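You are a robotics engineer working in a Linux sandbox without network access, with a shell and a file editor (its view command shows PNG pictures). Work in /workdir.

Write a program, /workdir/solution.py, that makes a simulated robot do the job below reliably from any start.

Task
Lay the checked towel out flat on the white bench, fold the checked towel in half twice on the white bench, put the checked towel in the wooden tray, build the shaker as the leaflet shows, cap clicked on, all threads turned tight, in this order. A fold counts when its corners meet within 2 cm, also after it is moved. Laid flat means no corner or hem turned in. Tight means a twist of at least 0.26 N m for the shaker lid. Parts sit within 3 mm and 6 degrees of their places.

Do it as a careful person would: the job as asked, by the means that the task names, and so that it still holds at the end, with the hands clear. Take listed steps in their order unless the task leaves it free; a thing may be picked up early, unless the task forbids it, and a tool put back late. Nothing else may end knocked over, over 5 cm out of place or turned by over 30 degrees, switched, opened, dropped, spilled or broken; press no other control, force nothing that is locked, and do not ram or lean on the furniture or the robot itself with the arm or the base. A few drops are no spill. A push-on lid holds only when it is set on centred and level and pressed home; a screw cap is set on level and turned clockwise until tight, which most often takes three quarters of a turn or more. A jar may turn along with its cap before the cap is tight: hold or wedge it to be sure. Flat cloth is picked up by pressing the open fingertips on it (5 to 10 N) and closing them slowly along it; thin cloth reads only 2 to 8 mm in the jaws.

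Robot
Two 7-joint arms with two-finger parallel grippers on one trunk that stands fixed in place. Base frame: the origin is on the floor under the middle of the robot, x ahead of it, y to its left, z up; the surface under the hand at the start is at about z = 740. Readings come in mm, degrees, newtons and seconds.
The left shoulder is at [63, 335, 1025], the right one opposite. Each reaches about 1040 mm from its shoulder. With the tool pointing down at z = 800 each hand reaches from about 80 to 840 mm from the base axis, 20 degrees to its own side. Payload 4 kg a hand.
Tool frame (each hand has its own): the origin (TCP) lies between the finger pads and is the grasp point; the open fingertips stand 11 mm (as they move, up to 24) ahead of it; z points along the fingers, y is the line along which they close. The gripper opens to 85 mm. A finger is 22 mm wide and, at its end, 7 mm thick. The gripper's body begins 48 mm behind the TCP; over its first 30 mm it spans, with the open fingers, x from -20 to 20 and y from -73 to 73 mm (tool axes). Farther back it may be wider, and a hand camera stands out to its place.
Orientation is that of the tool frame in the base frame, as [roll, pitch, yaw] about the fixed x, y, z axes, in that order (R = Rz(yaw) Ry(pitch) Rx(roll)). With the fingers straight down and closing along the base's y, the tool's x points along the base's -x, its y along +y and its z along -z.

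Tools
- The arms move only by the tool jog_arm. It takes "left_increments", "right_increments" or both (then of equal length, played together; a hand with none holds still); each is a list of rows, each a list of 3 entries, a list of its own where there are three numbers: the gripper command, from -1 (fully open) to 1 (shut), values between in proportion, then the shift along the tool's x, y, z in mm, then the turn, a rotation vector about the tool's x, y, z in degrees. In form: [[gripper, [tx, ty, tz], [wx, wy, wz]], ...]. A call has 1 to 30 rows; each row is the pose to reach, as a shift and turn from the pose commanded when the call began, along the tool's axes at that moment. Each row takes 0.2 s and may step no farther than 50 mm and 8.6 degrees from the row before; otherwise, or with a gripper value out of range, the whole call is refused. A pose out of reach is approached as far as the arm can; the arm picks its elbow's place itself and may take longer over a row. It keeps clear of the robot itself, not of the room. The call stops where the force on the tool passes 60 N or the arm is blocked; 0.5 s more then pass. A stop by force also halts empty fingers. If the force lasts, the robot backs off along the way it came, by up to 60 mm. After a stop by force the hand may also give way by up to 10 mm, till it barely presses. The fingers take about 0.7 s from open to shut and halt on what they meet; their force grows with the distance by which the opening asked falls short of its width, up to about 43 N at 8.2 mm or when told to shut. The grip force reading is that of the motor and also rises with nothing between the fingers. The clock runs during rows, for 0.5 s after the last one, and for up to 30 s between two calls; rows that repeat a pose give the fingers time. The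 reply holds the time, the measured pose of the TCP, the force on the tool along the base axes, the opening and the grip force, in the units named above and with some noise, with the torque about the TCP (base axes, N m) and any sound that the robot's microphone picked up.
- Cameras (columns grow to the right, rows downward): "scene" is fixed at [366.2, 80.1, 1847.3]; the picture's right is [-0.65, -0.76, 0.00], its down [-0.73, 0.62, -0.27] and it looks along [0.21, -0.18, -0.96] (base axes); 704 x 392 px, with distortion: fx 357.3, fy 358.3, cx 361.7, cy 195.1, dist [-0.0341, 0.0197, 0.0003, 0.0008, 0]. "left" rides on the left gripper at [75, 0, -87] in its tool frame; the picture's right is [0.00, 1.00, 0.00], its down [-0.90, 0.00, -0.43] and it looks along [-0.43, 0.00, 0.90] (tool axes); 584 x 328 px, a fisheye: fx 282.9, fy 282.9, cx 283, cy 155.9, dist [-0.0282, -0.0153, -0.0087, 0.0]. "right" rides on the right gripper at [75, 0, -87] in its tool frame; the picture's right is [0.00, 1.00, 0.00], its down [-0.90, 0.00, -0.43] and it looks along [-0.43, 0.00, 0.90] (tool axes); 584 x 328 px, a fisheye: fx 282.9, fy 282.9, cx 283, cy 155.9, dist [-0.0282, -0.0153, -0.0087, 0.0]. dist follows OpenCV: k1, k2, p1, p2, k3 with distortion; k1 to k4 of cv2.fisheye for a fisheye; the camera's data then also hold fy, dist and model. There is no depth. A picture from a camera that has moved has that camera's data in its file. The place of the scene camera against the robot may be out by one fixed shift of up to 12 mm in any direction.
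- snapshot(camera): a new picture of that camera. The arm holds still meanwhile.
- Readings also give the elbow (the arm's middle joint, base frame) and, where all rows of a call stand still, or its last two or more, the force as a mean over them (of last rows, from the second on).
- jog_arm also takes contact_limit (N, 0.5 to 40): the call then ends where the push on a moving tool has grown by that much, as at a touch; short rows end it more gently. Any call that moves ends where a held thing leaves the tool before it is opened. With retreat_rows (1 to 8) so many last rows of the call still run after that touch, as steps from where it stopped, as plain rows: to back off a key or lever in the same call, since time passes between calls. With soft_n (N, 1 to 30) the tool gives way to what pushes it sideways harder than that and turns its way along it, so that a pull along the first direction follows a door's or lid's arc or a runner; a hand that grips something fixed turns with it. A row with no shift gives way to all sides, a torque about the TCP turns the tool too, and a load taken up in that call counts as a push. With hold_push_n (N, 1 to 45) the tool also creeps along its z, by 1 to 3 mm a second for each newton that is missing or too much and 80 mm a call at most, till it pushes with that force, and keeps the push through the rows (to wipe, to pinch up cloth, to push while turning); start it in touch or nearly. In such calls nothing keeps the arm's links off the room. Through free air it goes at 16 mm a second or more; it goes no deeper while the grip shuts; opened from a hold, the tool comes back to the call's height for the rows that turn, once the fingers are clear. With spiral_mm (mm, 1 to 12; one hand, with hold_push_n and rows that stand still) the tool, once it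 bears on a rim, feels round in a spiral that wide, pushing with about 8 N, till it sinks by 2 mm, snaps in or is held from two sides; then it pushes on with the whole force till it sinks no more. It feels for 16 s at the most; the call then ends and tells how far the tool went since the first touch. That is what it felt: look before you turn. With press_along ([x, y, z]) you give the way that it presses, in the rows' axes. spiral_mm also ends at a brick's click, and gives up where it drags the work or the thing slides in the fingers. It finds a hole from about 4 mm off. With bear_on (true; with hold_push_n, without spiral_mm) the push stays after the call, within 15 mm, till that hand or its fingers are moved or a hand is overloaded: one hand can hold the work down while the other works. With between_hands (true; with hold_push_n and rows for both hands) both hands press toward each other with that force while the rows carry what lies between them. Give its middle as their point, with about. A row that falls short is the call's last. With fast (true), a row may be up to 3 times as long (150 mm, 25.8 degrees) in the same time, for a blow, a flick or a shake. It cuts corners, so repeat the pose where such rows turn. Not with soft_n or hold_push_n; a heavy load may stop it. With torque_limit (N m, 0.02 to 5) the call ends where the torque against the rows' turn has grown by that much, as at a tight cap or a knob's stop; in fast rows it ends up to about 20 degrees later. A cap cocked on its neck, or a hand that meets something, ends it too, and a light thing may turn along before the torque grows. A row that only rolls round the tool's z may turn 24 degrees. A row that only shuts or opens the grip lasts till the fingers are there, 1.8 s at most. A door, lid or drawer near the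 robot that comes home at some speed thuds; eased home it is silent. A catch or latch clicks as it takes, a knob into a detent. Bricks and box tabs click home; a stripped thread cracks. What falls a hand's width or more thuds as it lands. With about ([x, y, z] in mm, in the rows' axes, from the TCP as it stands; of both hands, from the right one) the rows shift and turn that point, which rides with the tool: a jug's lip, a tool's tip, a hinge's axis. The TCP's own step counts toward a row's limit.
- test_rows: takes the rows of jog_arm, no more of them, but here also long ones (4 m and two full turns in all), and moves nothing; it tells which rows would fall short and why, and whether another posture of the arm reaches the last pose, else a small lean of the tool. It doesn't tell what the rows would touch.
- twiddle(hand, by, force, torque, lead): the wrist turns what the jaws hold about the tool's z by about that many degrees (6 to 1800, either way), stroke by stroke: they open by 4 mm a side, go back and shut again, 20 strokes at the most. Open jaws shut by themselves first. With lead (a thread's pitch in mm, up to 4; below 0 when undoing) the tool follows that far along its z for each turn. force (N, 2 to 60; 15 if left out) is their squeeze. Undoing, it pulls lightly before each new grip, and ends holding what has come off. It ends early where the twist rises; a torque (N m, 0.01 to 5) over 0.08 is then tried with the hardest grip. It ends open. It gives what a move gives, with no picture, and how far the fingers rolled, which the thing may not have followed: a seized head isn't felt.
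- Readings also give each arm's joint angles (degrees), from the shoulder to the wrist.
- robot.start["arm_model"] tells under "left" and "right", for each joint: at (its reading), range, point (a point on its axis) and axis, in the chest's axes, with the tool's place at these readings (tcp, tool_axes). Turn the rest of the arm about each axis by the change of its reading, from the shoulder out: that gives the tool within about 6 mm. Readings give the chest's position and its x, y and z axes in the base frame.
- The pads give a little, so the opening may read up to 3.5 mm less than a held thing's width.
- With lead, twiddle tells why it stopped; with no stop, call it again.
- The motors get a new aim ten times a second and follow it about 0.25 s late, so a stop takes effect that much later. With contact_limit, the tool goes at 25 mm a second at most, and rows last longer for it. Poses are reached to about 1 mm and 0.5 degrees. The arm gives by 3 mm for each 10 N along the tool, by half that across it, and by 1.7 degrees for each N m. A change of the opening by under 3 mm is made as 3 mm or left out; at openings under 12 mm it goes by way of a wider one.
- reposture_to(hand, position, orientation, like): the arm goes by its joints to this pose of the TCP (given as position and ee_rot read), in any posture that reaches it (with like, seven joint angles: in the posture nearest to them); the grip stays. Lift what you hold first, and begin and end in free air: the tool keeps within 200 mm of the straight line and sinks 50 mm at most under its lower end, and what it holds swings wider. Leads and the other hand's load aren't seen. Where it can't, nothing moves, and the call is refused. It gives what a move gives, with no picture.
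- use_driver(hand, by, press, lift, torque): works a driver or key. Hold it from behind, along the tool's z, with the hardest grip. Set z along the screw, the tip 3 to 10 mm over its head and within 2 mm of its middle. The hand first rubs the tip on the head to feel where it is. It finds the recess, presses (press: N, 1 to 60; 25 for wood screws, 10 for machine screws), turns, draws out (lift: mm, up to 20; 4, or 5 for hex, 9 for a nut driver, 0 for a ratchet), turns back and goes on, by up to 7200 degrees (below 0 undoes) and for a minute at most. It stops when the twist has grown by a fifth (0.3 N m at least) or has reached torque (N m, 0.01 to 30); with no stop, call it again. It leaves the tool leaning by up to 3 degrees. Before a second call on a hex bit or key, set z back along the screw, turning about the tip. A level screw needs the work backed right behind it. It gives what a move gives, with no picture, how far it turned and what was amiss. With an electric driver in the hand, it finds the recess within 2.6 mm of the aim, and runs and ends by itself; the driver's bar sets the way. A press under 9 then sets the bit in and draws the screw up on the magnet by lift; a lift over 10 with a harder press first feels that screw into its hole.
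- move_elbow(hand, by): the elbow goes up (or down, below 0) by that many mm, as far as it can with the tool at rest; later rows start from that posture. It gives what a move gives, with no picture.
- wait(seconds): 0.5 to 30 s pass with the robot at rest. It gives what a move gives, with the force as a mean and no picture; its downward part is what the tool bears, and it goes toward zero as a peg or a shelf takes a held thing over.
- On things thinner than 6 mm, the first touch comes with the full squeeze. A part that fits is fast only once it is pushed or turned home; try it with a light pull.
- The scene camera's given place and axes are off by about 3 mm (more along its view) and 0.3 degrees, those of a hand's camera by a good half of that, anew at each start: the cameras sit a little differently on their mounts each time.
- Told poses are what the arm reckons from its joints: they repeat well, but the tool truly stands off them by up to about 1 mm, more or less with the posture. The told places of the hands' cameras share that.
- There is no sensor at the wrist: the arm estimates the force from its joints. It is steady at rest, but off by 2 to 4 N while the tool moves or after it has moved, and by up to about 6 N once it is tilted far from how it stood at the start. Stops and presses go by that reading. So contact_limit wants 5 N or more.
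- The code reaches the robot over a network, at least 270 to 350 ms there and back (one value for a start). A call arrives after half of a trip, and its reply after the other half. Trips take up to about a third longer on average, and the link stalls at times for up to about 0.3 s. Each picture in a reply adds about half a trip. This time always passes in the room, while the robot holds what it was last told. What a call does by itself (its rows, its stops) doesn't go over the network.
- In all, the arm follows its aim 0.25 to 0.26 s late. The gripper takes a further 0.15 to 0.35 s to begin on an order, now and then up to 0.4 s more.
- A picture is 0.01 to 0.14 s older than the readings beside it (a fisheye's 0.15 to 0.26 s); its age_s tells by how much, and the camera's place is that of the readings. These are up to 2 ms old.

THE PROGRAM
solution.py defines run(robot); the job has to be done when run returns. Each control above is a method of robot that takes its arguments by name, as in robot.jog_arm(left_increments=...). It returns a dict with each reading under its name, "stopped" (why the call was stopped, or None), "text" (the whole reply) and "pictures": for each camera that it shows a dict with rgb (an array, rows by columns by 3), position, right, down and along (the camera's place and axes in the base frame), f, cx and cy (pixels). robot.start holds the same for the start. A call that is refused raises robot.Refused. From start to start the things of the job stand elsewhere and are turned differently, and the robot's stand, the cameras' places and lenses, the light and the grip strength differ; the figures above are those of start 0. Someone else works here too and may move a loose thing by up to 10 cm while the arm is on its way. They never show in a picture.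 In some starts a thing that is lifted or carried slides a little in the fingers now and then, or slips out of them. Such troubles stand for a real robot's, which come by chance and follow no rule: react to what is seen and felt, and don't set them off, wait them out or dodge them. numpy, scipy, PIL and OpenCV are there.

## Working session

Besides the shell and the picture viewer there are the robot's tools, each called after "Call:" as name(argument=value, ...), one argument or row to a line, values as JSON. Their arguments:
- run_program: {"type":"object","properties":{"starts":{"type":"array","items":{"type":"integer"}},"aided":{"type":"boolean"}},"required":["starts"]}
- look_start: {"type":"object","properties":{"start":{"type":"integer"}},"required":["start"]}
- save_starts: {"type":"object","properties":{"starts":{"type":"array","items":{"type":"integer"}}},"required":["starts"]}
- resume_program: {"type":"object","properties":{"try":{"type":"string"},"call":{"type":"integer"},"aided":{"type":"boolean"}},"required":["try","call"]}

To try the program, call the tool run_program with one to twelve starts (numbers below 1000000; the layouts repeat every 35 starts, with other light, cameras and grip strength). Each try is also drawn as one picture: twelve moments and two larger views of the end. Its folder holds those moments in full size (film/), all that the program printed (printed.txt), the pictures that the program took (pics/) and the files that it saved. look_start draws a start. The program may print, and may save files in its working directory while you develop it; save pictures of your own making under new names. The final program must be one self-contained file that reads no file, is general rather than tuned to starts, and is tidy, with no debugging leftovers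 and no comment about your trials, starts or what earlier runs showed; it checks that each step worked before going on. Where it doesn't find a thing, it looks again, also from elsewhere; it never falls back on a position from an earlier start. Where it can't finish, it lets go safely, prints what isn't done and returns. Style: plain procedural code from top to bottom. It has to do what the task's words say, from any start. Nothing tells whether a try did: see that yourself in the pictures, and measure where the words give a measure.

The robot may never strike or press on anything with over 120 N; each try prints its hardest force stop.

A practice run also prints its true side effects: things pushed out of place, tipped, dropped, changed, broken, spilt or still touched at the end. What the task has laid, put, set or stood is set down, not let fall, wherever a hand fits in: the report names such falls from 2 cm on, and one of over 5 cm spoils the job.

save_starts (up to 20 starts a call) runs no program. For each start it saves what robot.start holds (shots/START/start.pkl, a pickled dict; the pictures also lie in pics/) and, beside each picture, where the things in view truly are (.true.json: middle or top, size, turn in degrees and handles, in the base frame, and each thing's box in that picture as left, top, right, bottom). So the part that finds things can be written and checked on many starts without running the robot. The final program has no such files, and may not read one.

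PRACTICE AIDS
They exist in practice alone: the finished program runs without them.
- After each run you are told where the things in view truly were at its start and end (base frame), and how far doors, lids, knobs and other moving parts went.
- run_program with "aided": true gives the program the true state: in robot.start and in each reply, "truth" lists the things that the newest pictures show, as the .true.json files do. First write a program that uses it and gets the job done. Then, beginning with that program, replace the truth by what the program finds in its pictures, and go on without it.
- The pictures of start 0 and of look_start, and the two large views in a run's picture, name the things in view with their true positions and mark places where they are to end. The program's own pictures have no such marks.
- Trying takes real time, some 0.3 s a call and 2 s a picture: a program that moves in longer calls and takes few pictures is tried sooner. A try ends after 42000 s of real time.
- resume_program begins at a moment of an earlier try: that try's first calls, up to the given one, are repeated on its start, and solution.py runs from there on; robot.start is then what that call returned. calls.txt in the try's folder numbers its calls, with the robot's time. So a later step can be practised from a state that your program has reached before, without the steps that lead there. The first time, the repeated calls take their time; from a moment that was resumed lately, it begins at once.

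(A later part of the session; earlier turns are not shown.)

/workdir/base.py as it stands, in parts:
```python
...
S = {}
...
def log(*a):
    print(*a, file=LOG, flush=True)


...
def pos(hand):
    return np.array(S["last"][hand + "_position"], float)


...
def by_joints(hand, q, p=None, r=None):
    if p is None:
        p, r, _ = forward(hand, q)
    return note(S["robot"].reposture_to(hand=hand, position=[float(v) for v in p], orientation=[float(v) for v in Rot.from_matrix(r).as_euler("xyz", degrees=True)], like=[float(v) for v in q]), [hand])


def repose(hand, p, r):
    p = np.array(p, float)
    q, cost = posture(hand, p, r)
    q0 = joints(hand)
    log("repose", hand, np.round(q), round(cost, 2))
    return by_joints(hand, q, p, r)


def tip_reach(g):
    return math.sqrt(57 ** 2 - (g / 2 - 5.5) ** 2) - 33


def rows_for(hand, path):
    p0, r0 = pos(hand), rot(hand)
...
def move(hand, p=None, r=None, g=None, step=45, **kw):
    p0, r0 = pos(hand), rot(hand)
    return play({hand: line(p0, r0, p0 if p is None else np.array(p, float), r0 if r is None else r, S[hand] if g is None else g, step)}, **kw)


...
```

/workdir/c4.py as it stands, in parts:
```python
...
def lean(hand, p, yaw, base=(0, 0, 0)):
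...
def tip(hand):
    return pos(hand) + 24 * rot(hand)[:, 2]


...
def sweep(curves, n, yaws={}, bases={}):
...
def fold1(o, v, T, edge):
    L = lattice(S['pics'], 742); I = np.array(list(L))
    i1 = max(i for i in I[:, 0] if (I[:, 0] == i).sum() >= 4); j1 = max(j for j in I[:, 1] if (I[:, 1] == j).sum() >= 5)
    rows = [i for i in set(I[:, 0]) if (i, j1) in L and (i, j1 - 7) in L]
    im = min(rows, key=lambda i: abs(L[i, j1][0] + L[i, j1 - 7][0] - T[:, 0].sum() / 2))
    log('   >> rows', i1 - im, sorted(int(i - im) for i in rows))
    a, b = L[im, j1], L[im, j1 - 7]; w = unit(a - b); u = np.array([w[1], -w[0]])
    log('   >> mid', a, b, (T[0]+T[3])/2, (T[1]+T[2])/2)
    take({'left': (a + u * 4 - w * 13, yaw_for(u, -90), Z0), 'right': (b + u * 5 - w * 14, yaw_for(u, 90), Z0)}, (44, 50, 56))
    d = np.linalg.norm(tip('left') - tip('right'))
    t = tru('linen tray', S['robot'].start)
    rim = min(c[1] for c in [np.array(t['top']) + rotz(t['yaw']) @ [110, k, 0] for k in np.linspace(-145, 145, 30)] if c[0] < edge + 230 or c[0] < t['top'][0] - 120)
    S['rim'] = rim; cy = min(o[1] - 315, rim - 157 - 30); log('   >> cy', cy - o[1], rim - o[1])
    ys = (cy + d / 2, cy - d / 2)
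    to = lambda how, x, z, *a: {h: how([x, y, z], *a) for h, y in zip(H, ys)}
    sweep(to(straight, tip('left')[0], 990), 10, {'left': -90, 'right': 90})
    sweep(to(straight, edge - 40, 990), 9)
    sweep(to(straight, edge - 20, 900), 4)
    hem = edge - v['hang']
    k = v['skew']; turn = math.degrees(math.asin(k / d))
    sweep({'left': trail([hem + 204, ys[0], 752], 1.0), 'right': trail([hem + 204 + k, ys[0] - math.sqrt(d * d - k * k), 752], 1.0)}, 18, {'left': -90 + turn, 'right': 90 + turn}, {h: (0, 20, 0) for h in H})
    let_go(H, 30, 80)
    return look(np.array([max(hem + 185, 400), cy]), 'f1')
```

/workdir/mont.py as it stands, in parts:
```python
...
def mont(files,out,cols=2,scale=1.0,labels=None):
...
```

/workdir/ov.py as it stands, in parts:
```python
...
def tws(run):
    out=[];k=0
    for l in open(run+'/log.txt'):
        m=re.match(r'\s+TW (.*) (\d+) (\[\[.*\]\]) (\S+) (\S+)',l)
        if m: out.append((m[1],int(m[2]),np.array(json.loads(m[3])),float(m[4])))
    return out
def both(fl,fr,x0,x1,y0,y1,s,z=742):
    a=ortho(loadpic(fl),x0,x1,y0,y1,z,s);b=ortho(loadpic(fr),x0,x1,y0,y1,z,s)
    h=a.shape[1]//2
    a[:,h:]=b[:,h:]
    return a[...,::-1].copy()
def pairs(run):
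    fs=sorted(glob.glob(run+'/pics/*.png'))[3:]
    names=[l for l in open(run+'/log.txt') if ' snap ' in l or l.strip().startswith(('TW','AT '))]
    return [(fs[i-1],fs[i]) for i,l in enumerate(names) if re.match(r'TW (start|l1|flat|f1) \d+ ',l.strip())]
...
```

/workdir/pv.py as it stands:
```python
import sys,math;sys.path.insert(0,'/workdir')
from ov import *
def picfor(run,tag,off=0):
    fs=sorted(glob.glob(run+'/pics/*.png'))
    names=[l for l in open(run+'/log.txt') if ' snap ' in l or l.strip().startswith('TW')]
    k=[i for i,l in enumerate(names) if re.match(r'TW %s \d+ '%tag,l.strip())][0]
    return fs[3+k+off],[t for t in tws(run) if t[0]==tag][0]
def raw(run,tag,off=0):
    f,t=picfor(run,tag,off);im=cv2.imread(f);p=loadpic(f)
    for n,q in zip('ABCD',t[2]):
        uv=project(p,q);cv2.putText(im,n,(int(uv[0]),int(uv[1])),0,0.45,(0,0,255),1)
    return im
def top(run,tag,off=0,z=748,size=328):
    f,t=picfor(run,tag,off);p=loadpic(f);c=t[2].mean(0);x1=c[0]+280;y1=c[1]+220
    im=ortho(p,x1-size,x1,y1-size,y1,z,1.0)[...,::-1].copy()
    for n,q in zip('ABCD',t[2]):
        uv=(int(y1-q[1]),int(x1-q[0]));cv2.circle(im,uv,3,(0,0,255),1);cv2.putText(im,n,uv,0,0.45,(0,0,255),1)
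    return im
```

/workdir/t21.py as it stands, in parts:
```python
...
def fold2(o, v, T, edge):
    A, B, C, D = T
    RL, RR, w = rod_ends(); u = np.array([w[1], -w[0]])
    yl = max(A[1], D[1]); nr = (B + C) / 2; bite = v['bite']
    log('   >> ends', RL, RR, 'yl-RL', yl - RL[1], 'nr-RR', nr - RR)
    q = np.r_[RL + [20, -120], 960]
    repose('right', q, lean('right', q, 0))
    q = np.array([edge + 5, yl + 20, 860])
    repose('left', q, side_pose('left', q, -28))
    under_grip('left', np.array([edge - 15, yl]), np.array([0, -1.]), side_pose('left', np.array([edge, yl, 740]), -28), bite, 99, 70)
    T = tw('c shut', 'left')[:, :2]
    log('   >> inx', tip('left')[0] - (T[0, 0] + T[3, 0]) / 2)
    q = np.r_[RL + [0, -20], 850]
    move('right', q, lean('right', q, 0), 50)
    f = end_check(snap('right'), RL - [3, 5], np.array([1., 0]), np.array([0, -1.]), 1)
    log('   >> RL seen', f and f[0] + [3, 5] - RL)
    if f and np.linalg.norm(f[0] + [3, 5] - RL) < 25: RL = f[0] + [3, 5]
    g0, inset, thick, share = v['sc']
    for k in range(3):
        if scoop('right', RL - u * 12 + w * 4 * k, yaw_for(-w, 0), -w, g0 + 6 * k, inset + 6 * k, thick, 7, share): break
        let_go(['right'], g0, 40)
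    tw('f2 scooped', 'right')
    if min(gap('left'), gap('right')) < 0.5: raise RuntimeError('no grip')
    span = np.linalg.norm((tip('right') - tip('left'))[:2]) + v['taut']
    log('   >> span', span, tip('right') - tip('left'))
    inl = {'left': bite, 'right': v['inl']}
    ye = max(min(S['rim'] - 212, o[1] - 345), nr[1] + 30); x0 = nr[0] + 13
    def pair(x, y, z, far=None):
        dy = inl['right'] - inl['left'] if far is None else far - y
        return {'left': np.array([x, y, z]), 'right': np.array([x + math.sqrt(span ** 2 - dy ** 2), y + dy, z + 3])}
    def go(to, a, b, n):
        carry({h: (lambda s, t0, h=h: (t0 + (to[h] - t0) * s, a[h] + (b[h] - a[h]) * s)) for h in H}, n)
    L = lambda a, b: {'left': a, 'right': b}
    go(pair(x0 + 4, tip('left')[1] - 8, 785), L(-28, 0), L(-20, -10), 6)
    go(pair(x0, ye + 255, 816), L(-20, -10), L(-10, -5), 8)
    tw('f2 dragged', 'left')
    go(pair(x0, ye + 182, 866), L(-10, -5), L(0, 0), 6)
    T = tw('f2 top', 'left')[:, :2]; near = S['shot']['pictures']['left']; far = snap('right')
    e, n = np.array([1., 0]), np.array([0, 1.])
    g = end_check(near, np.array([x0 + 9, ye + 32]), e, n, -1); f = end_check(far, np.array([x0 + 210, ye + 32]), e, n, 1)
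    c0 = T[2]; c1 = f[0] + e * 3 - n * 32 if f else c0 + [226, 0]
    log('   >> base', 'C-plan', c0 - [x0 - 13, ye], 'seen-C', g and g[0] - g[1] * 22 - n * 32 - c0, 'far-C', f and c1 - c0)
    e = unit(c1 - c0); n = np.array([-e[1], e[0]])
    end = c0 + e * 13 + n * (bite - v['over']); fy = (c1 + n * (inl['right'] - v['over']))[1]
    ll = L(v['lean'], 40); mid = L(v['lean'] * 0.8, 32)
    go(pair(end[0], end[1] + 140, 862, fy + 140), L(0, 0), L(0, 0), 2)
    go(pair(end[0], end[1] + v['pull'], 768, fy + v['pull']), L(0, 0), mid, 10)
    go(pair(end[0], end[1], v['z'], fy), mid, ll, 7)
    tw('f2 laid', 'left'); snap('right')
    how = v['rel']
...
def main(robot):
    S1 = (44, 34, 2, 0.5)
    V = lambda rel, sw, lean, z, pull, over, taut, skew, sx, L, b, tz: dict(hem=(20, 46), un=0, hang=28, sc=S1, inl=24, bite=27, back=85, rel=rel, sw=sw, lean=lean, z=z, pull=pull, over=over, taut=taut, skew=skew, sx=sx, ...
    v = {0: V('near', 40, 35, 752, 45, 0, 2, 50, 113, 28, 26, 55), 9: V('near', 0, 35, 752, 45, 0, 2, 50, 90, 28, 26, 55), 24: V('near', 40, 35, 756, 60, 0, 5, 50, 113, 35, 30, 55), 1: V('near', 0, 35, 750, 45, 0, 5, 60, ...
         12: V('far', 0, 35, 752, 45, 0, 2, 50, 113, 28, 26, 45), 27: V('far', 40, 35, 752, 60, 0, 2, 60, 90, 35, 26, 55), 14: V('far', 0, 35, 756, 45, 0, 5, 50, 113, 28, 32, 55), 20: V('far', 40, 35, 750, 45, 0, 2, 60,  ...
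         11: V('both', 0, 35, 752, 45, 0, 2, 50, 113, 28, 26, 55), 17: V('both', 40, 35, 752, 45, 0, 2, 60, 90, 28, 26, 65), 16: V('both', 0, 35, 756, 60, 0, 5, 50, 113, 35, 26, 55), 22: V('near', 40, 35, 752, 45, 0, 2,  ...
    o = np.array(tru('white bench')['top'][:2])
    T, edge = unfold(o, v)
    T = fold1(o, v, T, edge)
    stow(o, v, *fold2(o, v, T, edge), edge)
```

```bash
cd /workdir; python - <<'E'
s=open('base.py').read()
s=s.replace("""    return by_joints(hand, q, p, r)


def tip_reach""","""    try:
        return by_joints(hand, q, p, r)
    except S["robot"].Refused:
        log("   >> REFUSED repose")
        return move(hand, p, r)


def tip_reach""")
open('base.py','w').write(s)
s=open('t21.py').read()
s=s.replace("""    q = np.r_[RL + [20, -120], 960]
    repose('right', q, lean('right', q, 0))
    q = np.array([edge + 5, yl + 20, 860])
""","""    move('right', pos('right') + [0, -40, 0])
    q = np.array([edge + 5, yl + 20, 860])
""").replace("""    q = np.r_[RL + [0, -20], 850]
    move('right', q, lean('right', q, 0), 50)
""","""    q = np.r_[RL + [0, -150], 930]
    repose('right', q, lean('right', q, 0))
    q = np.r_[RL + [0, -20], 850]
    move('right', q, lean('right', q, 0), 50)
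""").replace("x0 = nr[0] + 13","x0 = nr[0] + 13 + v['ex']").replace("np.array([x0 + 9, ye + 32])","np.array([nr[0] + 27, ye + 32])").replace("np.array([x0 + 210, ye + 32])","np.array([nr[0] + 228, ye + 32])").replace("c0 - [x0 - 13, ye]","c0 - [nr[0], ye]")
s=s.replace("""        return {'left': np.array([x, y, z]), 'right': np.array([x + math.sqrt""","""        return {'left': np.array([x, y, z]), 'right': np.array([x + math.sqrt""")
s=s.replace("""    go(pair(x0 + 4, tip('left')[1] - 8, 785), L(-28, 0), L(-20, -10), 6)
""","""    y = tip('left')[1] - 8
    go(pair(x0, y, 785, (y + tip('right')[1]) / 2), L(-28, 0), L(-20, -10), 6)
""")
s=s.replace("taut, skew, sx, L, b, tz: dict(","taut, skew, ex, rin, sx, L, b, tz: dict(ex=ex, rin=rin, ")
import re
vals=iter([(25,25,14),(25,25,14),(25,25,-16),(40,15,14),(25,25,-16),(45,10,-16),(15,40,14),(30,30,14),(20,30,-16),(40,20,14),(20,30,14),(25,25,14)])
s=re.sub(r"(V\('\w+', \d+, \d+, \d+, \d+, \d+, \d+), \d+,",lambda m:m[1]+', %d, %d, %d,'%next(vals),s)
open('t21.py','w').write(s)
s=open('c4.py').read()
s=s.replace("(b + u * 5 - w * 14, yaw","(b + u * 5 - w * v['rin'], yaw")
s=s.replace("cy = min(o[1] - 315, rim - 157 - 30)","cy = min(o[1] - 305, rim - 157 - 26)")
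s=s.replace("""    ys = (cy + d / 2, cy - d / 2)
    to = lambda how, x, z, *a: {h: how([x, y, z], *a) for h, y in zip(H, ys)}
    sweep(to(straight, tip('left')[0], 990)""","""    ys = (cy + 139, cy + 139 - d)
    to = lambda how, x, z, *a: {h: how([x, y, z], *a) for h, y in zip(H, ys)}
    sweep(to(straight, tip('left')[0], 990)""")
open('c4.py','w').write(s)
E
grep -n "V('" t21.py | cut -c1-330
cat base.py which.py see.py c4.py t21.py > solution.py; for a in "0 0" "20 20" "27 27" "11 11"; do set -- $a; echo $a; python mock.py runs/028_start$1 $2 2>&1 | tail -12; done
cat > /tmp/v1.py <<'E'
import sys;sys.path.insert(0,'/workdir')
from pv import *
from mont import mont
ims=[]
for s in (9,20,11):
    r=f'runs/028_start{s}'
    for t,(a,b) in zip([t for t in tws(r) if t[0] in('start','l1','flat','f1')],pairs(r)):
        if t[0] in('flat','f1'):
            c=t[2].mean(0);ims.append(both(a,b,c[0]-260,c[0]+300,c[1]-250,c[1]+250,1.6))
mont(ims,'/tmp/a.png',6,1)
E
python /tmp/v1.py
```

```text
219:    v = {0: V('near', 40, 35, 752, 45, 0, 2, 25, 25, 14, 113, 28, 26, 55), 9: V('near', 0, 35, 752, 45, 0, 2, 25, 25, 14, 90, 28, 26, 55), 24: V('near', 40, 35, 756, 60, 0, 5, 25, 25, -16, 113, 35, 30, 55), 1: V('near', 0, 35, 750, 45, 0, 5, 40, 15, 14, 90, 28, 32, 45),
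220:         12: V('far', 0, 35, 752, 45, 0, 2, 25, 25, -16, 113, 28, 26, 45), 27: V('far', 40, 35, 752, 60, 0, 2, 45, 10, -16, 90, 35, 26, 55), 14: V('far', 0, 35, 756, 45, 0, 5, 15, 40, 14, 113, 28, 32, 55), 20: V('far', 40, 35, 750, 45, 0, 2, 30, 30, 14, 113, 35, 30, 45),
221:         11: V('both', 0, 35, 752, 45, 0, 2, 20, 30, -16, 113, 28, 26, 55), 17: V('both', 40, 35, 752, 45, 0, 2, 40, 20, 14, 90, 28, 26, 65), 16: V('both', 0, 35, 756, 60, 0, 5, 20, 30, 14, 113, 35, 26, 55), 22: V('near', 40, 35, 752, 45, 0, 2, 25, 25, 14, 113, 28, 26, 55)}[which(robot)]
0 0
  CLOSE 15 ['<module>67', 'main739', 'fold2687', 'smooth618', 'play133']
  CLOSE 15 ['<module>67', 'main739', 'fold2687', 'smooth619', 'play133']
  CLOSE 16 ['<module>67', 'main739', 'fold2689', 'play133']
  CLOSE 6 ['<module>67', 'main739', 'fold2698', 'move149', 'play133']
  CLOSE 10 ['<module>67', 'main739', 'stow711', 'under_grip581', 'play133']
  CLOSE 17 ['<module>67', 'main739', 'stow711', 'under_grip583', 'play133']
ok t 195
20 20
  CLOSE 3 ['<module>67', 'main739', 'fold2698', 'move149', 'play133']
  CLOSE 10 ['<module>67', 'main739', 'stow711', 'under_grip581', 'play133']
  CLOSE 16 ['<module>67', 'main739', 'stow711', 'under_grip583', 'play133']
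ok t 206
27 27
  CLOSE 5 ['<module>67', 'main739', 'fold2698', 'move149', 'play133']
  CLOSE 13 ['<module>67', 'main739', 'stow711', 'under_grip581', 'play133']
  CLOSE 19 ['<module>67', 'main739', 'stow711', 'under_grip583', 'play133']
ok t 196
11 11
  CLOSE 10 ['<module>67', 'main739', 'stow711', 'under_grip581', 'play133']
  CLOSE 17 ['<module>67', 'main739', 'stow711', 'under_grip583', 'play133']
ok t 197
```

View /tmp/a.png

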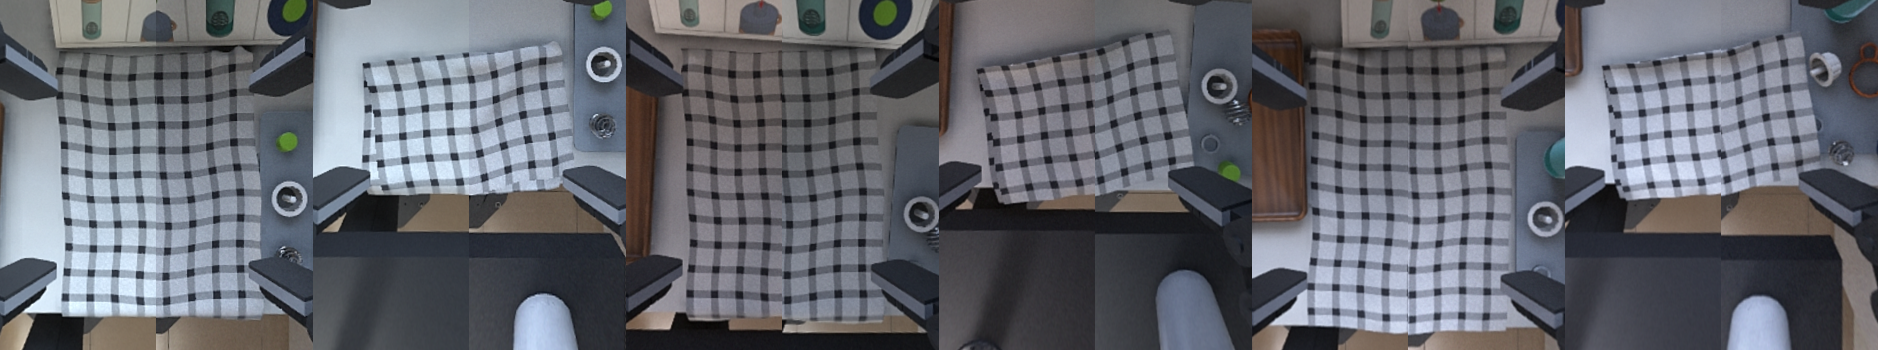

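Call:
run_program(
  starts=[0,9,24,1,12,27,14,20,11,17,16,22],
  aided=true,
)

```text
start 0: the program ran to its end; ended at 221 s after 99 calls; force stops 0; side effects: none; picture: runs/029_start0/film.png
truly, at the start (base frame, mm): checked towel middle [554.0, -120.0, 743.0], its own corners [[347.0, 43.0, 744.0], [586.0, -129.0, 743.0], [723.0, -298.0, 741.0], [488.0, -103.0, 742.0]], 57% lying open; white bench top [680.0, 210.0, 740.0], turned -90.0 degrees; linen tray top [576.0, 215.0, 746.0], turned -75.0 degrees; shaker bottle middle [656.0, -438.0, 823.0], turned -16.0 degrees; wire mixing ball middle [441.0, -326.0, 768.0], turned -88.0 degrees; strainer middle [531.0, -323.0, 767.0], turned -88.0 degrees; carry ring middle [533.0, -407.0, 752.0], turned -88.0 degrees; shaker lid middle [409.0, -460.0, 764.0], turned -154.0 degrees; spout cap middle [663.0, -356.0, 758.0], turned 114.0 degrees; grey draining board middle [533.0, -365.0, 746.0], turned -88.0 degrees; wooden tray middle [576.0, 215.0, 752.0], turned -75.0 degrees
truly, at the end (base frame, mm): checked towel middle [572.0, 203.0, 751.0], its own corners [[486.0, 134.0, 757.0], [487.0, 97.0, 749.0], [487.0, 94.0, 751.0], [476.0, 125.0, 751.0]], 29% lying open; white bench top [680.0, 210.0, 740.0], turned -90.0 degrees; linen tray top [575.0, 217.0, 746.0], turned -75.0 degrees; shaker bottle middle [656.0, -438.0, 823.0], turned -16.0 degrees; wire mixing ball middle [441.0, -326.0, 768.0], turned -88.0 degrees; strainer middle [531.0, -323.0, 767.0], turned -88.0 degrees; carry ring middle [533.0, -407.0, 752.0], turned -88.0 degrees; shaker lid middle [409.0, -460.0, 764.0], turned -154.0 degrees; spout cap middle [663.0, -356.0, 758.0], turned 114.0 degrees;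 wooden tray middle [575.0, 217.0, 752.0], turned -75.0 degrees; grey draining board middle [533.0, -365.0, 746.0], turned -88.0 degrees; pink t-shirt middle [521.0, 483.0, 773.0], its own corners (two of the hem, then the upper outer ends) [[516.0, 485.0, 768.0], [520.0, 457.0, 741.0], [539.0, 532.0, 741.0], [565.0, 384.0, 741.0]], the middle of its top edge [593.0, 473.0, 742.0], 18% lying open

start 9: the program ran to its end; ended at 247 s after 112 calls; force stops 0; side effects: none; picture: runs/029_start9/film.png
truly, at the start (base frame, mm): checked towel middle [504.0, -220.0, 743.0], its own corners [[297.0, -57.0, 744.0], [536.0, -229.0, 743.0], [673.0, -398.0, 741.0], [438.0, -203.0, 742.0]], 57% lying open; white bench top [630.0, 110.0, 740.0], turned -90.0 degrees; linen tray top [483.0, 143.0, 746.0], turned -94.0 degrees; shaker bottle middle [601.0, -507.0, 823.0], turned 33.0 degrees; wire mixing ball middle [379.0, -415.0, 768.0], turned -90.0 degrees; strainer middle [469.0, -415.0, 767.0], turned -90.0 degrees; carry ring middle [468.0, -499.0, 752.0], turned -90.0 degrees; shaker lid middle [371.0, -499.0, 767.0], turned -90.0 degrees; spout cap middle [554.0, -415.0, 758.0], turned -90.0 degrees; wooden tray middle [483.0, 143.0, 752.0], turned -94.0 degrees; grey draining board middle [469.0, -457.0, 746.0], turned -90.0 degrees; shaker leaflet middle [805.0, -263.0, 873.0], turned -89.0 degrees
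truly, at the end (base frame, mm): checked towel middle [422.0, 73.0, 755.0], its own corners [[406.0, 60.0, 766.0], [318.0, -65.0, 741.0], [323.0, -66.0, 742.0], [414.0, 44.0, 776.0]], 37% lying open; white bench top [630.0, 110.0, 740.0], turned -90.0 degrees; linen tray top [483.0, 143.0, 746.0], turned -94.0 degrees; shaker bottle middle [601.0, -507.0, 823.0], turned 33.0 degrees; wire mixing ball middle [379.0, -415.0, 768.0], turned -90.0 degrees; strainer middle [469.0, -415.0, 767.0], turned -90.0 degrees; carry ring middle [468.0, -499.0, 752.0], turned -90.0 degrees; shaker lid middle [371.0, -499.0, 767.0], turned -90.0 degrees; spout cap middle [554.0, -415.0, 758.0], turned -90.0 degrees; wooden tray middle [483.0, 143.0, 752.0], turned -94.0 degrees; grey draining board middle [469.0, -457.0, 746.0], turned -90.0 degrees; pink t-shirt middle [472.0, 383.0, 773.0], its own corners (two of the hem, then the upper outer ends) [[466.0, 385.0, 768.0], [470.0, 357.0, 741.0], [489.0, 432.0, 741.0], [515.0, 284.0, 741.0]], the middle of its top edge [543.0, 373.0, 742.0], 18% lying open; shaker leaflet middle [805.0, -263.0, 873.0], turned -89.0 degrees

start 24: the program ran to its end; ended at 229 s after 100 calls; force stops 0; side effects: none; picture: runs/029_start24/film.png
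truly, at the start (base frame, mm): checked towel middle [504.0, -170.0, 743.0], its own corners [[297.0, -7.0, 744.0], [536.0, -179.0, 743.0], [673.0, -348.0, 741.0], [438.0, -153.0, 742.0]], 57% lying open; white bench top [630.0, 160.0, 740.0], turned -90.0 degrees; linen tray top [548.0, 128.0, 746.0], turned -99.0 degrees; shaker bottle middle [550.0, -448.0, 823.0], turned -90.0 degrees; wire mixing ball middle [370.0, -368.0, 768.0], turned -90.0 degrees; strainer middle [647.0, -388.0, 759.0], turned 102.0 degrees; carry ring middle [467.0, -454.0, 752.0], turned 167.0 degrees; shaker lid middle [375.0, -457.0, 767.0], turned -180.0 degrees; spout cap middle [680.0, -467.0, 750.0], turned -64.0 degrees; wooden tray middle [548.0, 128.0, 752.0], turned -99.0 degrees; grey draining board middle [460.0, -410.0, 746.0], turned -90.0 degrees
truly, at the end (base frame, mm): checked towel middle [532.0, 131.0, 750.0], its own corners [[416.0, 79.0, 760.0], [421.0, 60.0, 751.0], [426.0, 58.0, 751.0], [425.0, 62.0, 752.0]], 26% lying open; white bench top [630.0, 160.0, 740.0], turned -90.0 degrees; linen tray top [548.0, 131.0, 746.0], turned -99.0 degrees; shaker bottle middle [550.0, -448.0, 823.0], turned -90.0 degrees; wire mixing ball middle [370.0, -368.0, 768.0], turned -90.0 degrees; strainer middle [647.0, -388.0, 759.0], turned 102.0 degrees; carry ring middle [467.0, -454.0, 752.0], turned 167.0 degrees; shaker lid middle [375.0, -457.0, 767.0], turned -180.0 degrees; spout cap middle [680.0, -467.0, 750.0], turned -64.0 degrees; wooden tray middle [548.0, 131.0, 752.0], turned -99.0 degrees; grey draining board middle [460.0, -410.0, 746.0], turned -90.0 degrees; pink t-shirt middle [471.0, 433.0, 773.0], its own corners (two of the hem, then the upper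 outer ends) [[466.0, 435.0, 768.0], [470.0, 407.0, 741.0], [489.0, 482.0, 741.0], [515.0, 334.0, 741.0]], the middle of its top edge [543.0, 423.0, 742.0], 18% lying open

start 1: the program ran to its end; ended at 258 s after 110 calls; force stops 0; side effects: none; picture: runs/029_start1/film.png
truly, at the start (base frame, mm): checked towel middle [604.0, -120.0, 743.0], its own corners [[397.0, 43.0, 744.0], [636.0, -129.0, 743.0], [773.0, -298.0, 741.0], [538.0, -103.0, 742.0]], 57% lying open; white bench top [730.0, 210.0, 740.0], turned -90.0 degrees; linen tray top [607.0, 223.0, 746.0], turned -98.0 degrees; shaker bottle middle [650.0, -398.0, 823.0], turned -90.0 degrees; wire mixing ball middle [470.0, -318.0, 768.0], turned -90.0 degrees; strainer middle [560.0, -318.0, 767.0], turned -90.0 degrees; carry ring middle [558.0, -402.0, 752.0], turned -90.0 degrees; shaker lid middle [446.0, -442.0, 765.0], turned -126.0 degrees; spout cap middle [748.0, -433.0, 750.0], turned 161.0 degrees; grey draining board middle [560.0, -360.0, 746.0], turned -90.0 degrees
truly, at the end (base frame, mm): checked towel middle [587.0, 204.0, 751.0], its own corners [[467.0, 198.0, 765.0], [468.0, 140.0, 753.0], [466.0, 142.0, 754.0], [463.0, 183.0, 750.0]], 28% lying open; white bench top [730.0, 210.0, 740.0], turned -90.0 degrees; linen tray top [607.0, 223.0, 746.0], turned -98.0 degrees; shaker bottle middle [650.0, -398.0, 823.0], turned -90.0 degrees; wire mixing ball middle [470.0, -318.0, 768.0], turned -90.0 degrees; strainer middle [560.0, -318.0, 767.0], turned -90.0 degrees; carry ring middle [558.0, -402.0, 752.0], turned -90.0 degrees; shaker lid middle [446.0, -442.0, 765.0], turned -126.0 degrees; spout cap middle [748.0, -433.0, 750.0],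 turned 161.0 degrees; wooden tray middle [607.0, 223.0, 752.0], turned -98.0 degrees; grey draining board middle [560.0, -360.0, 746.0], turned -90.0 degrees; pink t-shirt middle [571.0, 483.0, 773.0], its own corners (two of the hem, then the upper outer ends) [[566.0, 485.0, 768.0], [570.0, 457.0, 741.0], [589.0, 532.0, 741.0], [615.0, 384.0, 741.0]], the middle of its top edge [643.0, 473.0, 742.0], 18% lying open

start 12: the program ran to its end; ended at 236 s after 106 calls; force stops 0; side effects: linen tray was pushed out of place; picture: runs/029_start12/film.png
truly, at the start (base frame, mm): checked towel middle [554.0, -120.0, 743.0], its own corners [[347.0, 43.0, 744.0], [586.0, -129.0, 743.0], [723.0, -298.0, 741.0], [488.0, -103.0, 742.0]], 57% lying open; white bench top [680.0, 210.0, 740.0], turned -90.0 degrees; linen tray top [601.0, 196.0, 746.0], turned -94.0 degrees; shaker bottle middle [692.0, -368.0, 815.0], turned -129.0 degrees; wire mixing ball middle [430.0, -367.0, 767.0], turned 108.0 degrees; strainer middle [517.0, -321.0, 767.0], turned -87.0 degrees; carry ring middle [567.0, -411.0, 752.0], turned 131.0 degrees; shaker lid middle [422.0, -444.0, 767.0], turned -91.0 degrees; spout cap middle [346.0, -375.0, 750.0], turned 140.0 degrees; grey draining board middle [519.0, -363.0, 746.0], turned -87.0 degrees; wooden tray middle [601.0, 196.0, 752.0], turned -94.0 degrees
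truly, at the end (base frame, mm): checked towel middle [548.0, 145.0, 755.0], its own corners [[490.0, 109.0, 783.0], [452.0, 26.0, 742.0], [449.0, 25.0, 741.0], [501.0, 100.0, 791.0]], 34% lying open; white bench top [680.0, 210.0, 740.0], turned -90.0 degrees; linen tray top [639.0, 28.0, 746.0], turned -79.0 degrees; shaker bottle middle [692.0, -368.0, 815.0], turned -129.0 degrees; wire mixing ball middle [430.0, -367.0, 767.0], turned 108.0 degrees; strainer middle [517.0, -321.0, 767.0], turned -87.0 degrees; carry ring middle [567.0, -411.0, 752.0], turned 131.0 degrees; shaker lid middle [422.0, -444.0, 767.0], turned -91.0 degrees; spout cap middle [346.0, -375.0, 750.0], turned 140.0 degrees; grey draining board middle [519.0, -363.0, 746.0], turned -87.0 degrees; wooden tray middle [639.0, 28.0, 752.0], turned -79.0 degrees; pink t-shirt middle [521.0, 483.0, 773.0], its own corners (two of the hem, then the upper outer ends) [[516.0, 485.0, 768.0], [520.0, 457.0, 741.0], [539.0, 532.0, 741.0], [565.0, 384.0, 741.0]], the middle of its top edge [593.0, 473.0, 742.0], 18% lying open

start 27: the program ran to its end; ended at 230 s after 99 calls; force stops 0; side effects: none; picture: runs/029_start27/film.png
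truly, at the start (base frame, mm): checked towel middle [604.0, -70.0, 743.0], its own corners [[397.0, 93.0, 744.0], [636.0, -79.0, 743.0], [773.0, -248.0, 741.0], [538.0, -53.0, 742.0]], 57% lying open; white bench top [730.0, 260.0, 740.0], turned -90.0 degrees; linen tray top [641.0, 288.0, 746.0], turned -82.0 degrees; shaker bottle middle [646.0, -349.0, 823.0], turned -88.0 degrees; wire mixing ball middle [464.0, -275.0, 768.0], turned -88.0 degrees; strainer middle [554.0, -272.0, 767.0], turned -88.0 degrees; carry ring middle [555.0, -356.0, 752.0], turned -88.0 degrees; shaker lid middle [404.0, -348.0, 764.0], turned 65.0 degrees; spout cap middle [828.0, -358.0, 750.0], turned -16.0 degrees; grey draining board middle [555.0, -314.0, 746.0], turned -88.0 degrees; wooden tray middle [641.0, 288.0, 752.0], turned -82.0 degrees
truly, at the end (base frame, mm): checked towel middle [629.0, 278.0, 752.0], its own corners [[522.0, 216.0, 751.0], [532.0, 186.0, 751.0], [531.0, 186.0, 752.0], [523.0, 211.0, 750.0]], 26% lying open; white bench top [730.0, 260.0, 740.0], turned -90.0 degrees; linen tray top [641.0, 288.0, 746.0], turned -82.0 degrees; shaker bottle middle [646.0, -349.0, 823.0], turned -88.0 degrees; wire mixing ball middle [464.0, -275.0, 768.0], turned -88.0 degrees; strainer middle [554.0, -272.0, 767.0], turned -88.0 degrees; carry ring middle [555.0, -356.0, 752.0], turned -88.0 degrees; shaker lid middle [404.0, -348.0, 764.0], turned 65.0 degrees; spout cap middle [828.0, -358.0, 750.0], turned -16.0 degrees; wooden tray middle [641.0, 288.0, 752.0], turned -82.0 degrees; grey draining board middle [555.0, -314.0, 746.0], turned -88.0 degrees; pink t-shirt middle [571.0, 533.0, 773.0], its own corners (two of the hem, then the upper outer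 ends) [[566.0, 535.0, 768.0], [570.0, 507.0, 741.0], [589.0, 582.0, 741.0], [615.0, 434.0, 741.0]], the middle of its top edge [643.0, 523.0, 742.0], 18% lying open

start 14: the program ran to its end; ended at 208 s after 94 calls; force stops 0; side effects: none; picture: runs/029_start14/film.png
truly, at the start (base frame, mm): checked towel middle [504.0, -120.0, 743.0], its own corners [[297.0, 43.0, 744.0], [536.0, -129.0, 743.0], [673.0, -298.0, 741.0], [438.0, -103.0, 742.0]], 57% lying open; white bench top [630.0, 210.0, 740.0], turned -90.0 degrees; linen tray top [490.0, 222.0, 746.0], turned -84.0 degrees; shaker bottle middle [681.0, -453.0, 815.0], turned 141.0 degrees; wire mixing ball middle [370.0, -318.0, 768.0], turned -90.0 degrees; strainer middle [460.0, -318.0, 767.0], turned -90.0 degrees; carry ring middle [693.0, -360.0, 744.0], turned 85.0 degrees; shaker lid middle [309.0, -379.0, 764.0], turned -1.0 degrees; spout cap middle [363.0, -466.0, 750.0], turned 48.0 degrees; wooden tray middle [490.0, 222.0, 752.0], turned -84.0 degrees; grey draining board middle [460.0, -360.0, 746.0], turned -90.0 degrees
truly, at the end (base frame, mm): checked towel middle [481.0, 208.0, 753.0], its own corners [[371.0, 155.0, 751.0], [386.0, 121.0, 747.0], [389.0, 121.0, 749.0], [376.0, 136.0, 751.0]], 26% lying open; white bench top [630.0, 210.0, 740.0], turned -90.0 degrees; linen tray top [490.0, 222.0, 746.0], turned -84.0 degrees; shaker bottle middle [681.0, -453.0, 815.0], turned 141.0 degrees; wire mixing ball middle [370.0, -318.0, 768.0], turned -90.0 degrees; strainer middle [460.0, -318.0, 767.0], turned -90.0 degrees; carry ring middle [693.0, -360.0, 744.0], turned 85.0 degrees; shaker lid middle [309.0, -379.0, 764.0], turned -1.0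 degrees; spout cap middle [363.0, -466.0, 750.0], turned 48.0 degrees; wooden tray middle [490.0, 222.0, 752.0], turned -84.0 degrees; grey draining board middle [460.0, -360.0, 746.0], turned -90.0 degrees; pink t-shirt middle [471.0, 483.0, 773.0], its own corners (two of the hem, then the upper outer ends) [[466.0, 485.0, 768.0], [470.0, 457.0, 741.0], [489.0, 532.0, 741.0], [515.0, 384.0, 741.0]], the middle of its top edge [543.0, 473.0, 742.0], 18% lying open

start 20: the program ran to its end; ended at 222 s after 98 calls; force stops 0; side effects: none; picture: runs/029_start20/film.png
truly, at the start (base frame, mm): checked towel middle [454.0, -170.0, 743.0], its own corners [[247.0, -7.0, 744.0], [486.0, -179.0, 743.0], [623.0, -348.0, 741.0], [388.0, -153.0, 742.0]], 57% lying open; white bench top [580.0, 160.0, 740.0], turned -90.0 degrees; linen tray top [465.0, 153.0, 746.0], turned -93.0 degrees; shaker bottle middle [637.0, -453.0, 815.0], turned 126.0 degrees; wire mixing ball middle [359.0, -403.0, 767.0], turned -75.0 degrees; strainer middle [398.0, -375.0, 767.0], turned -94.0 degrees; carry ring middle [390.0, -458.0, 752.0], turned -94.0 degrees; shaker lid middle [245.0, -492.0, 763.0], turned 131.0 degrees; spout cap middle [268.0, -394.0, 758.0], turned 14.0 degrees; grey draining board middle [395.0, -416.0, 746.0], turned -94.0 degrees; wooden tray middle [465.0, 153.0, 752.0], turned -93.0 degrees; shaker leaflet middle [762.0, -171.0, 873.0], turned -93.0 degrees
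truly, at the end (base frame, mm): checked towel middle [461.0, 142.0, 751.0], its own corners [[347.0, 90.0, 752.0], [349.0, 77.0, 748.0], [348.0, 74.0, 750.0], [344.0, 85.0, 750.0]], 27% lying open; white bench top [580.0, 160.0, 740.0], turned -90.0 degrees; linen tray top [465.0, 155.0, 746.0], turned -93.0 degrees; shaker bottle middle [637.0, -453.0, 815.0], turned 126.0 degrees; wire mixing ball middle [359.0, -403.0, 767.0], turned -75.0 degrees; strainer middle [398.0, -375.0, 767.0], turned -94.0 degrees; carry ring middle [390.0, -458.0, 752.0], turned -94.0 degrees; shaker lid middle [245.0, -492.0, 763.0], turned 131.0 degrees; spout cap middle [268.0, -394.0, 758.0], turned 14.0 degrees; wooden tray middle [465.0, 155.0, 752.0], turned -93.0 degrees; grey draining board middle [395.0, -416.0, 746.0], turned -94.0 degrees; pink t-shirt middle [421.0, 433.0, 773.0], its own corners (two of the hem, then the upper outer ends) [[416.0, 435.0, 768.0], [420.0, 407.0, 741.0], [439.0, 482.0, 741.0], [465.0, 334.0, 741.0]], the middle of its top edge [493.0, 423.0, 742.0], 18% lying open; shaker leaflet middle [762.0, -171.0, 873.0], turned -93.0 degrees

start 11: the program ran to its end; ended at 256 s after 104 calls; force stops 0; side effects: none; picture: runs/029_start11/film.png
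truly, at the start (base frame, mm): checked towel middle [504.0, -220.0, 743.0], its own corners [[297.0, -57.0, 744.0], [536.0, -229.0, 743.0], [673.0, -398.0, 741.0], [438.0, -203.0, 742.0]], 57% lying open; white bench top [630.0, 110.0, 740.0], turned -90.0 degrees; linen tray top [595.0, 62.0, 746.0], turned -88.0 degrees; shaker bottle middle [550.0, -451.0, 823.0], turned -75.0 degrees; wire mixing ball middle [338.0, -453.0, 767.0], turned 34.0 degrees; strainer middle [460.0, -418.0, 767.0], turned -90.0 degrees; carry ring middle [458.0, -502.0, 752.0], turned -90.0 degrees; shaker lid middle [343.0, -545.0, 764.0], turned 120.0 degrees; spout cap middle [663.0, -490.0, 750.0], turned 34.0 degrees; grey draining board middle [460.0, -460.0, 746.0], turned -90.0 degrees; wooden tray middle [595.0, 62.0, 752.0], turned -88.0 degrees
truly, at the end (base frame, mm): checked towel middle [526.0, 1.0, 757.0], its own corners [[489.0, -31.0, 766.0], [418.0, -124.0, 741.0], [426.0, -131.0, 743.0], [480.0, -26.0, 766.0]], 34% lying open; white bench top [630.0, 110.0, 740.0], turned -90.0 degrees; linen tray top [595.0, 65.0, 746.0], turned -89.0 degrees; shaker bottle middle [550.0, -451.0, 823.0], turned -75.0 degrees; wire mixing ball middle [338.0, -453.0, 767.0], turned 34.0 degrees; strainer middle [460.0, -418.0, 767.0], turned -90.0 degrees; carry ring middle [458.0, -502.0, 752.0], turned -90.0 degrees; shaker lid middle [343.0, -545.0, 764.0], turned 120.0 degrees; spout cap middle [663.0, -490.0, 750.0], turned 34.0 degrees; wooden tray middle [595.0, 65.0, 752.0], turned -89.0 degrees; grey draining board middle [460.0, -460.0, 746.0], turned -90.0 degrees; pink t-shirt middle [471.0, 383.0, 773.0], its own corners (two of the hem, then the upper outer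 ends) [[466.0, 385.0, 768.0], [470.0, 357.0, 741.0], [489.0, 432.0, 741.0], [515.0, 284.0, 741.0]], the middle of its top edge [543.0, 373.0, 742.0], 18% lying open; shaker leaflet middle [830.0, -311.0, 873.0], turned -88.0 degrees

start 17: the program ran to its end; ended at 220 s after 97 calls; force stops 0; side effects: none; picture: runs/029_start17/film.png
truly, at the start (base frame, mm): checked towel middle [454.0, -220.0, 743.0], its own corners [[247.0, -57.0, 744.0], [486.0, -229.0, 743.0], [623.0, -398.0, 741.0], [388.0, -203.0, 742.0]], 57% lying open; white bench top [580.0, 110.0, 740.0], turned -90.0 degrees; linen tray top [469.0, 131.0, 746.0], turned -78.0 degrees; shaker bottle middle [495.0, -505.0, 823.0], turned -90.0 degrees; wire mixing ball middle [315.0, -424.0, 768.0], turned -90.0 degrees; strainer middle [596.0, -502.0, 759.0], turned -90.0 degrees; carry ring middle [404.0, -509.0, 752.0], turned -90.0 degrees; shaker lid middle [307.0, -508.0, 767.0], turned -90.0 degrees; spout cap middle [628.0, -424.0, 750.0], turned -145.0 degrees; grey draining board middle [405.0, -467.0, 746.0], turned -90.0 degrees; wooden tray middle [469.0, 131.0, 752.0], turned -78.0 degrees
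truly, at the end (base frame, mm): checked towel middle [462.0, 123.0, 750.0], its own corners [[361.0, 61.0, 757.0], [369.0, 22.0, 749.0], [368.0, 20.0, 751.0], [360.0, 52.0, 750.0]], 29% lying open; white bench top [580.0, 110.0, 740.0], turned -90.0 degrees; linen tray top [469.0, 131.0, 746.0], turned -78.0 degrees; shaker bottle middle [495.0, -505.0, 823.0], turned -90.0 degrees; wire mixing ball middle [315.0, -424.0, 768.0], turned -90.0 degrees; strainer middle [596.0, -502.0, 759.0], turned -90.0 degrees; carry ring middle [404.0, -509.0, 752.0], turned -90.0 degrees; shaker lid middle [307.0, -508.0, 767.0], turned -90.0 degrees; spout cap middle [628.0, -424.0, 750.0], turned -145.0 degrees; wooden tray middle [469.0, 131.0, 752.0], turned -78.0 degrees; grey draining board middle [405.0, -467.0, 746.0], turned -90.0 degrees; pink t-shirt middle [421.0, 383.0, 773.0], its own corners (two of the hem, then the upper outer ends) [[416.0, 385.0, 768.0], [420.0, 357.0, 741.0], [439.0, 432.0, 741.0], [465.0, 284.0, 741.0]], the middle of its top edge [493.0, 373.0, 742.0], 18% lying open

start 16: the program ran to its end; ended at 224 s after 90 calls; force stops 0; side effects: checked towel on the floor; linen tray was pushed out of place; picture: runs/029_start16/film.png
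truly, at the start (base frame, mm): checked towel middle [554.0, -170.0, 743.0], its own corners [[347.0, -7.0, 744.0], [586.0, -179.0, 743.0], [723.0, -348.0, 741.0], [488.0, -153.0, 742.0]], 57% lying open; white bench top [680.0, 160.0, 740.0], turned -90.0 degrees; linen tray top [559.0, 119.0, 746.0], turned -88.0 degrees; shaker bottle middle [635.0, -469.0, 823.0], turned -106.0 degrees; wire mixing ball middle [419.0, -368.0, 768.0], turned -89.0 degrees; strainer middle [509.0, -367.0, 767.0], turned -89.0 degrees; carry ring middle [509.0, -451.0, 752.0], turned -89.0 degrees; shaker lid middle [367.0, -493.0, 763.0], turned -11.0 degrees; spout cap middle [657.0, -406.0, 754.0], turned 91.0 degrees; grey draining board middle [510.0, -409.0, 746.0], turned -89.0 degrees; wooden tray middle [559.0, 119.0, 752.0], turned -88.0 degrees
truly, at the end (base frame, mm): checked towel middle [301.0, 78.0, 19.0], its own corners [[191.0, 196.0, 5.0], [360.0, 84.0, 3.0], [269.0, 38.0, 1.0], [222.0, 199.0, 1.0]], 21% lying open; white bench top [680.0, 160.0, 740.0], turned -90.0 degrees; linen tray top [584.0, 8.0, 746.0], turned -76.0 degrees; shaker bottle middle [635.0, -469.0, 823.0], turned -106.0 degrees; wire mixing ball middle [419.0, -368.0, 768.0], turned -89.0 degrees; strainer middle [509.0, -367.0, 767.0], turned -89.0 degrees; carry ring middle [509.0, -451.0, 752.0], turned -89.0 degrees; shaker lid middle [367.0, -493.0, 763.0], turned -11.0 degrees; spout cap middle [657.0, -407.0, 754.0], turned 91.0 degrees; wooden tray middle [584.0, 8.0, 752.0], turned -76.0 degrees; pink t-shirt middle [521.0, 433.0, 773.0], its own corners (two of the hem, then the upper outer ends) [[516.0, 434.0, 768.0], [520.0, 407.0, 741.0], [539.0, 482.0, 741.0], [565.0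, 334.0, 741.0]], the middle of its top edge [593.0, 423.0, 742.0], 18% lying open; grey draining board middle [510.0, -409.0, 746.0], turned -89.0 degrees; shaker leaflet middle [863.0, -285.0, 873.0], turned -91.0 degrees
EXC RuntimeError: lost

start 22: the program ran to its end; ended at 230 s after 100 calls; force stops 5, the hardest at 82 N; side effects: none; picture: runs/029_start22/film.png
truly, at the start (base frame, mm): checked towel middle [562.0, -138.0, 743.0], its own corners [[353.0, 22.0, 744.0], [594.0, -147.0, 743.0], [734.0, -314.0, 741.0], [496.0, -122.0, 742.0]], 58% lying open; white bench top [680.0, 160.0, 740.0], turned -90.0 degrees; linen tray top [575.0, 164.0, 746.0], turned -91.0 degrees; shaker bottle middle [600.0, -448.0, 823.0], turned -90.0 degrees; wire mixing ball middle [420.0, -368.0, 768.0], turned -90.0 degrees; strainer middle [705.0, -407.0, 759.0], turned 55.0 degrees; carry ring middle [508.0, -452.0, 752.0], turned -90.0 degrees; shaker lid middle [389.0, -451.0, 767.0], turned -157.0 degrees; spout cap middle [474.0, -383.0, 758.0], turned -126.0 degrees; grey draining board middle [510.0, -410.0, 746.0], turned -90.0 degrees
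truly, at the end (base frame, mm): checked towel middle [485.0, -137.0, 745.0], its own corners [[364.0, -195.0, 746.0], [318.0, -171.0, 747.0], [403.0, -208.0, 743.0], [430.0, -207.0, 744.0]], 33% lying open; white bench top [680.0, 160.0, 740.0], turned -90.0 degrees; linen tray top [575.0, 164.0, 746.0], turned -91.0 degrees; shaker bottle middle [600.0, -448.0, 823.0], turned -90.0 degrees; wire mixing ball middle [420.0, -368.0, 768.0], turned -90.0 degrees; strainer middle [705.0, -407.0, 759.0], turned 55.0 degrees; carry ring middle [508.0, -452.0, 752.0], turned -90.0 degrees; shaker lid middle [389.0, -451.0, 767.0], turned -157.0 degrees; spout cap middle [474.0, -383.0, 758.0], turned -126.0 degrees; wooden tray middle [575.0, 164.0, 752.0], turned -91.0 degrees; pink t-shirt middle [521.0, 433.0, 773.0], its own corners (two of the hem, then the upper outer ends) [[516.0, 435.0, 768.0], [520.0, 407.0, 741.0], [539.0, 482.0, 741.0], [565.0, 334.0, 741.0]], the middle of its top edge [593.0, 423.0, 742.0], 18% lying open; grey draining board middle [510.0, -410.0, 746.0], turned -90.0 degrees; shaker leaflet middle [916.0, -253.0, 873.0], turned -90.0 degrees
```

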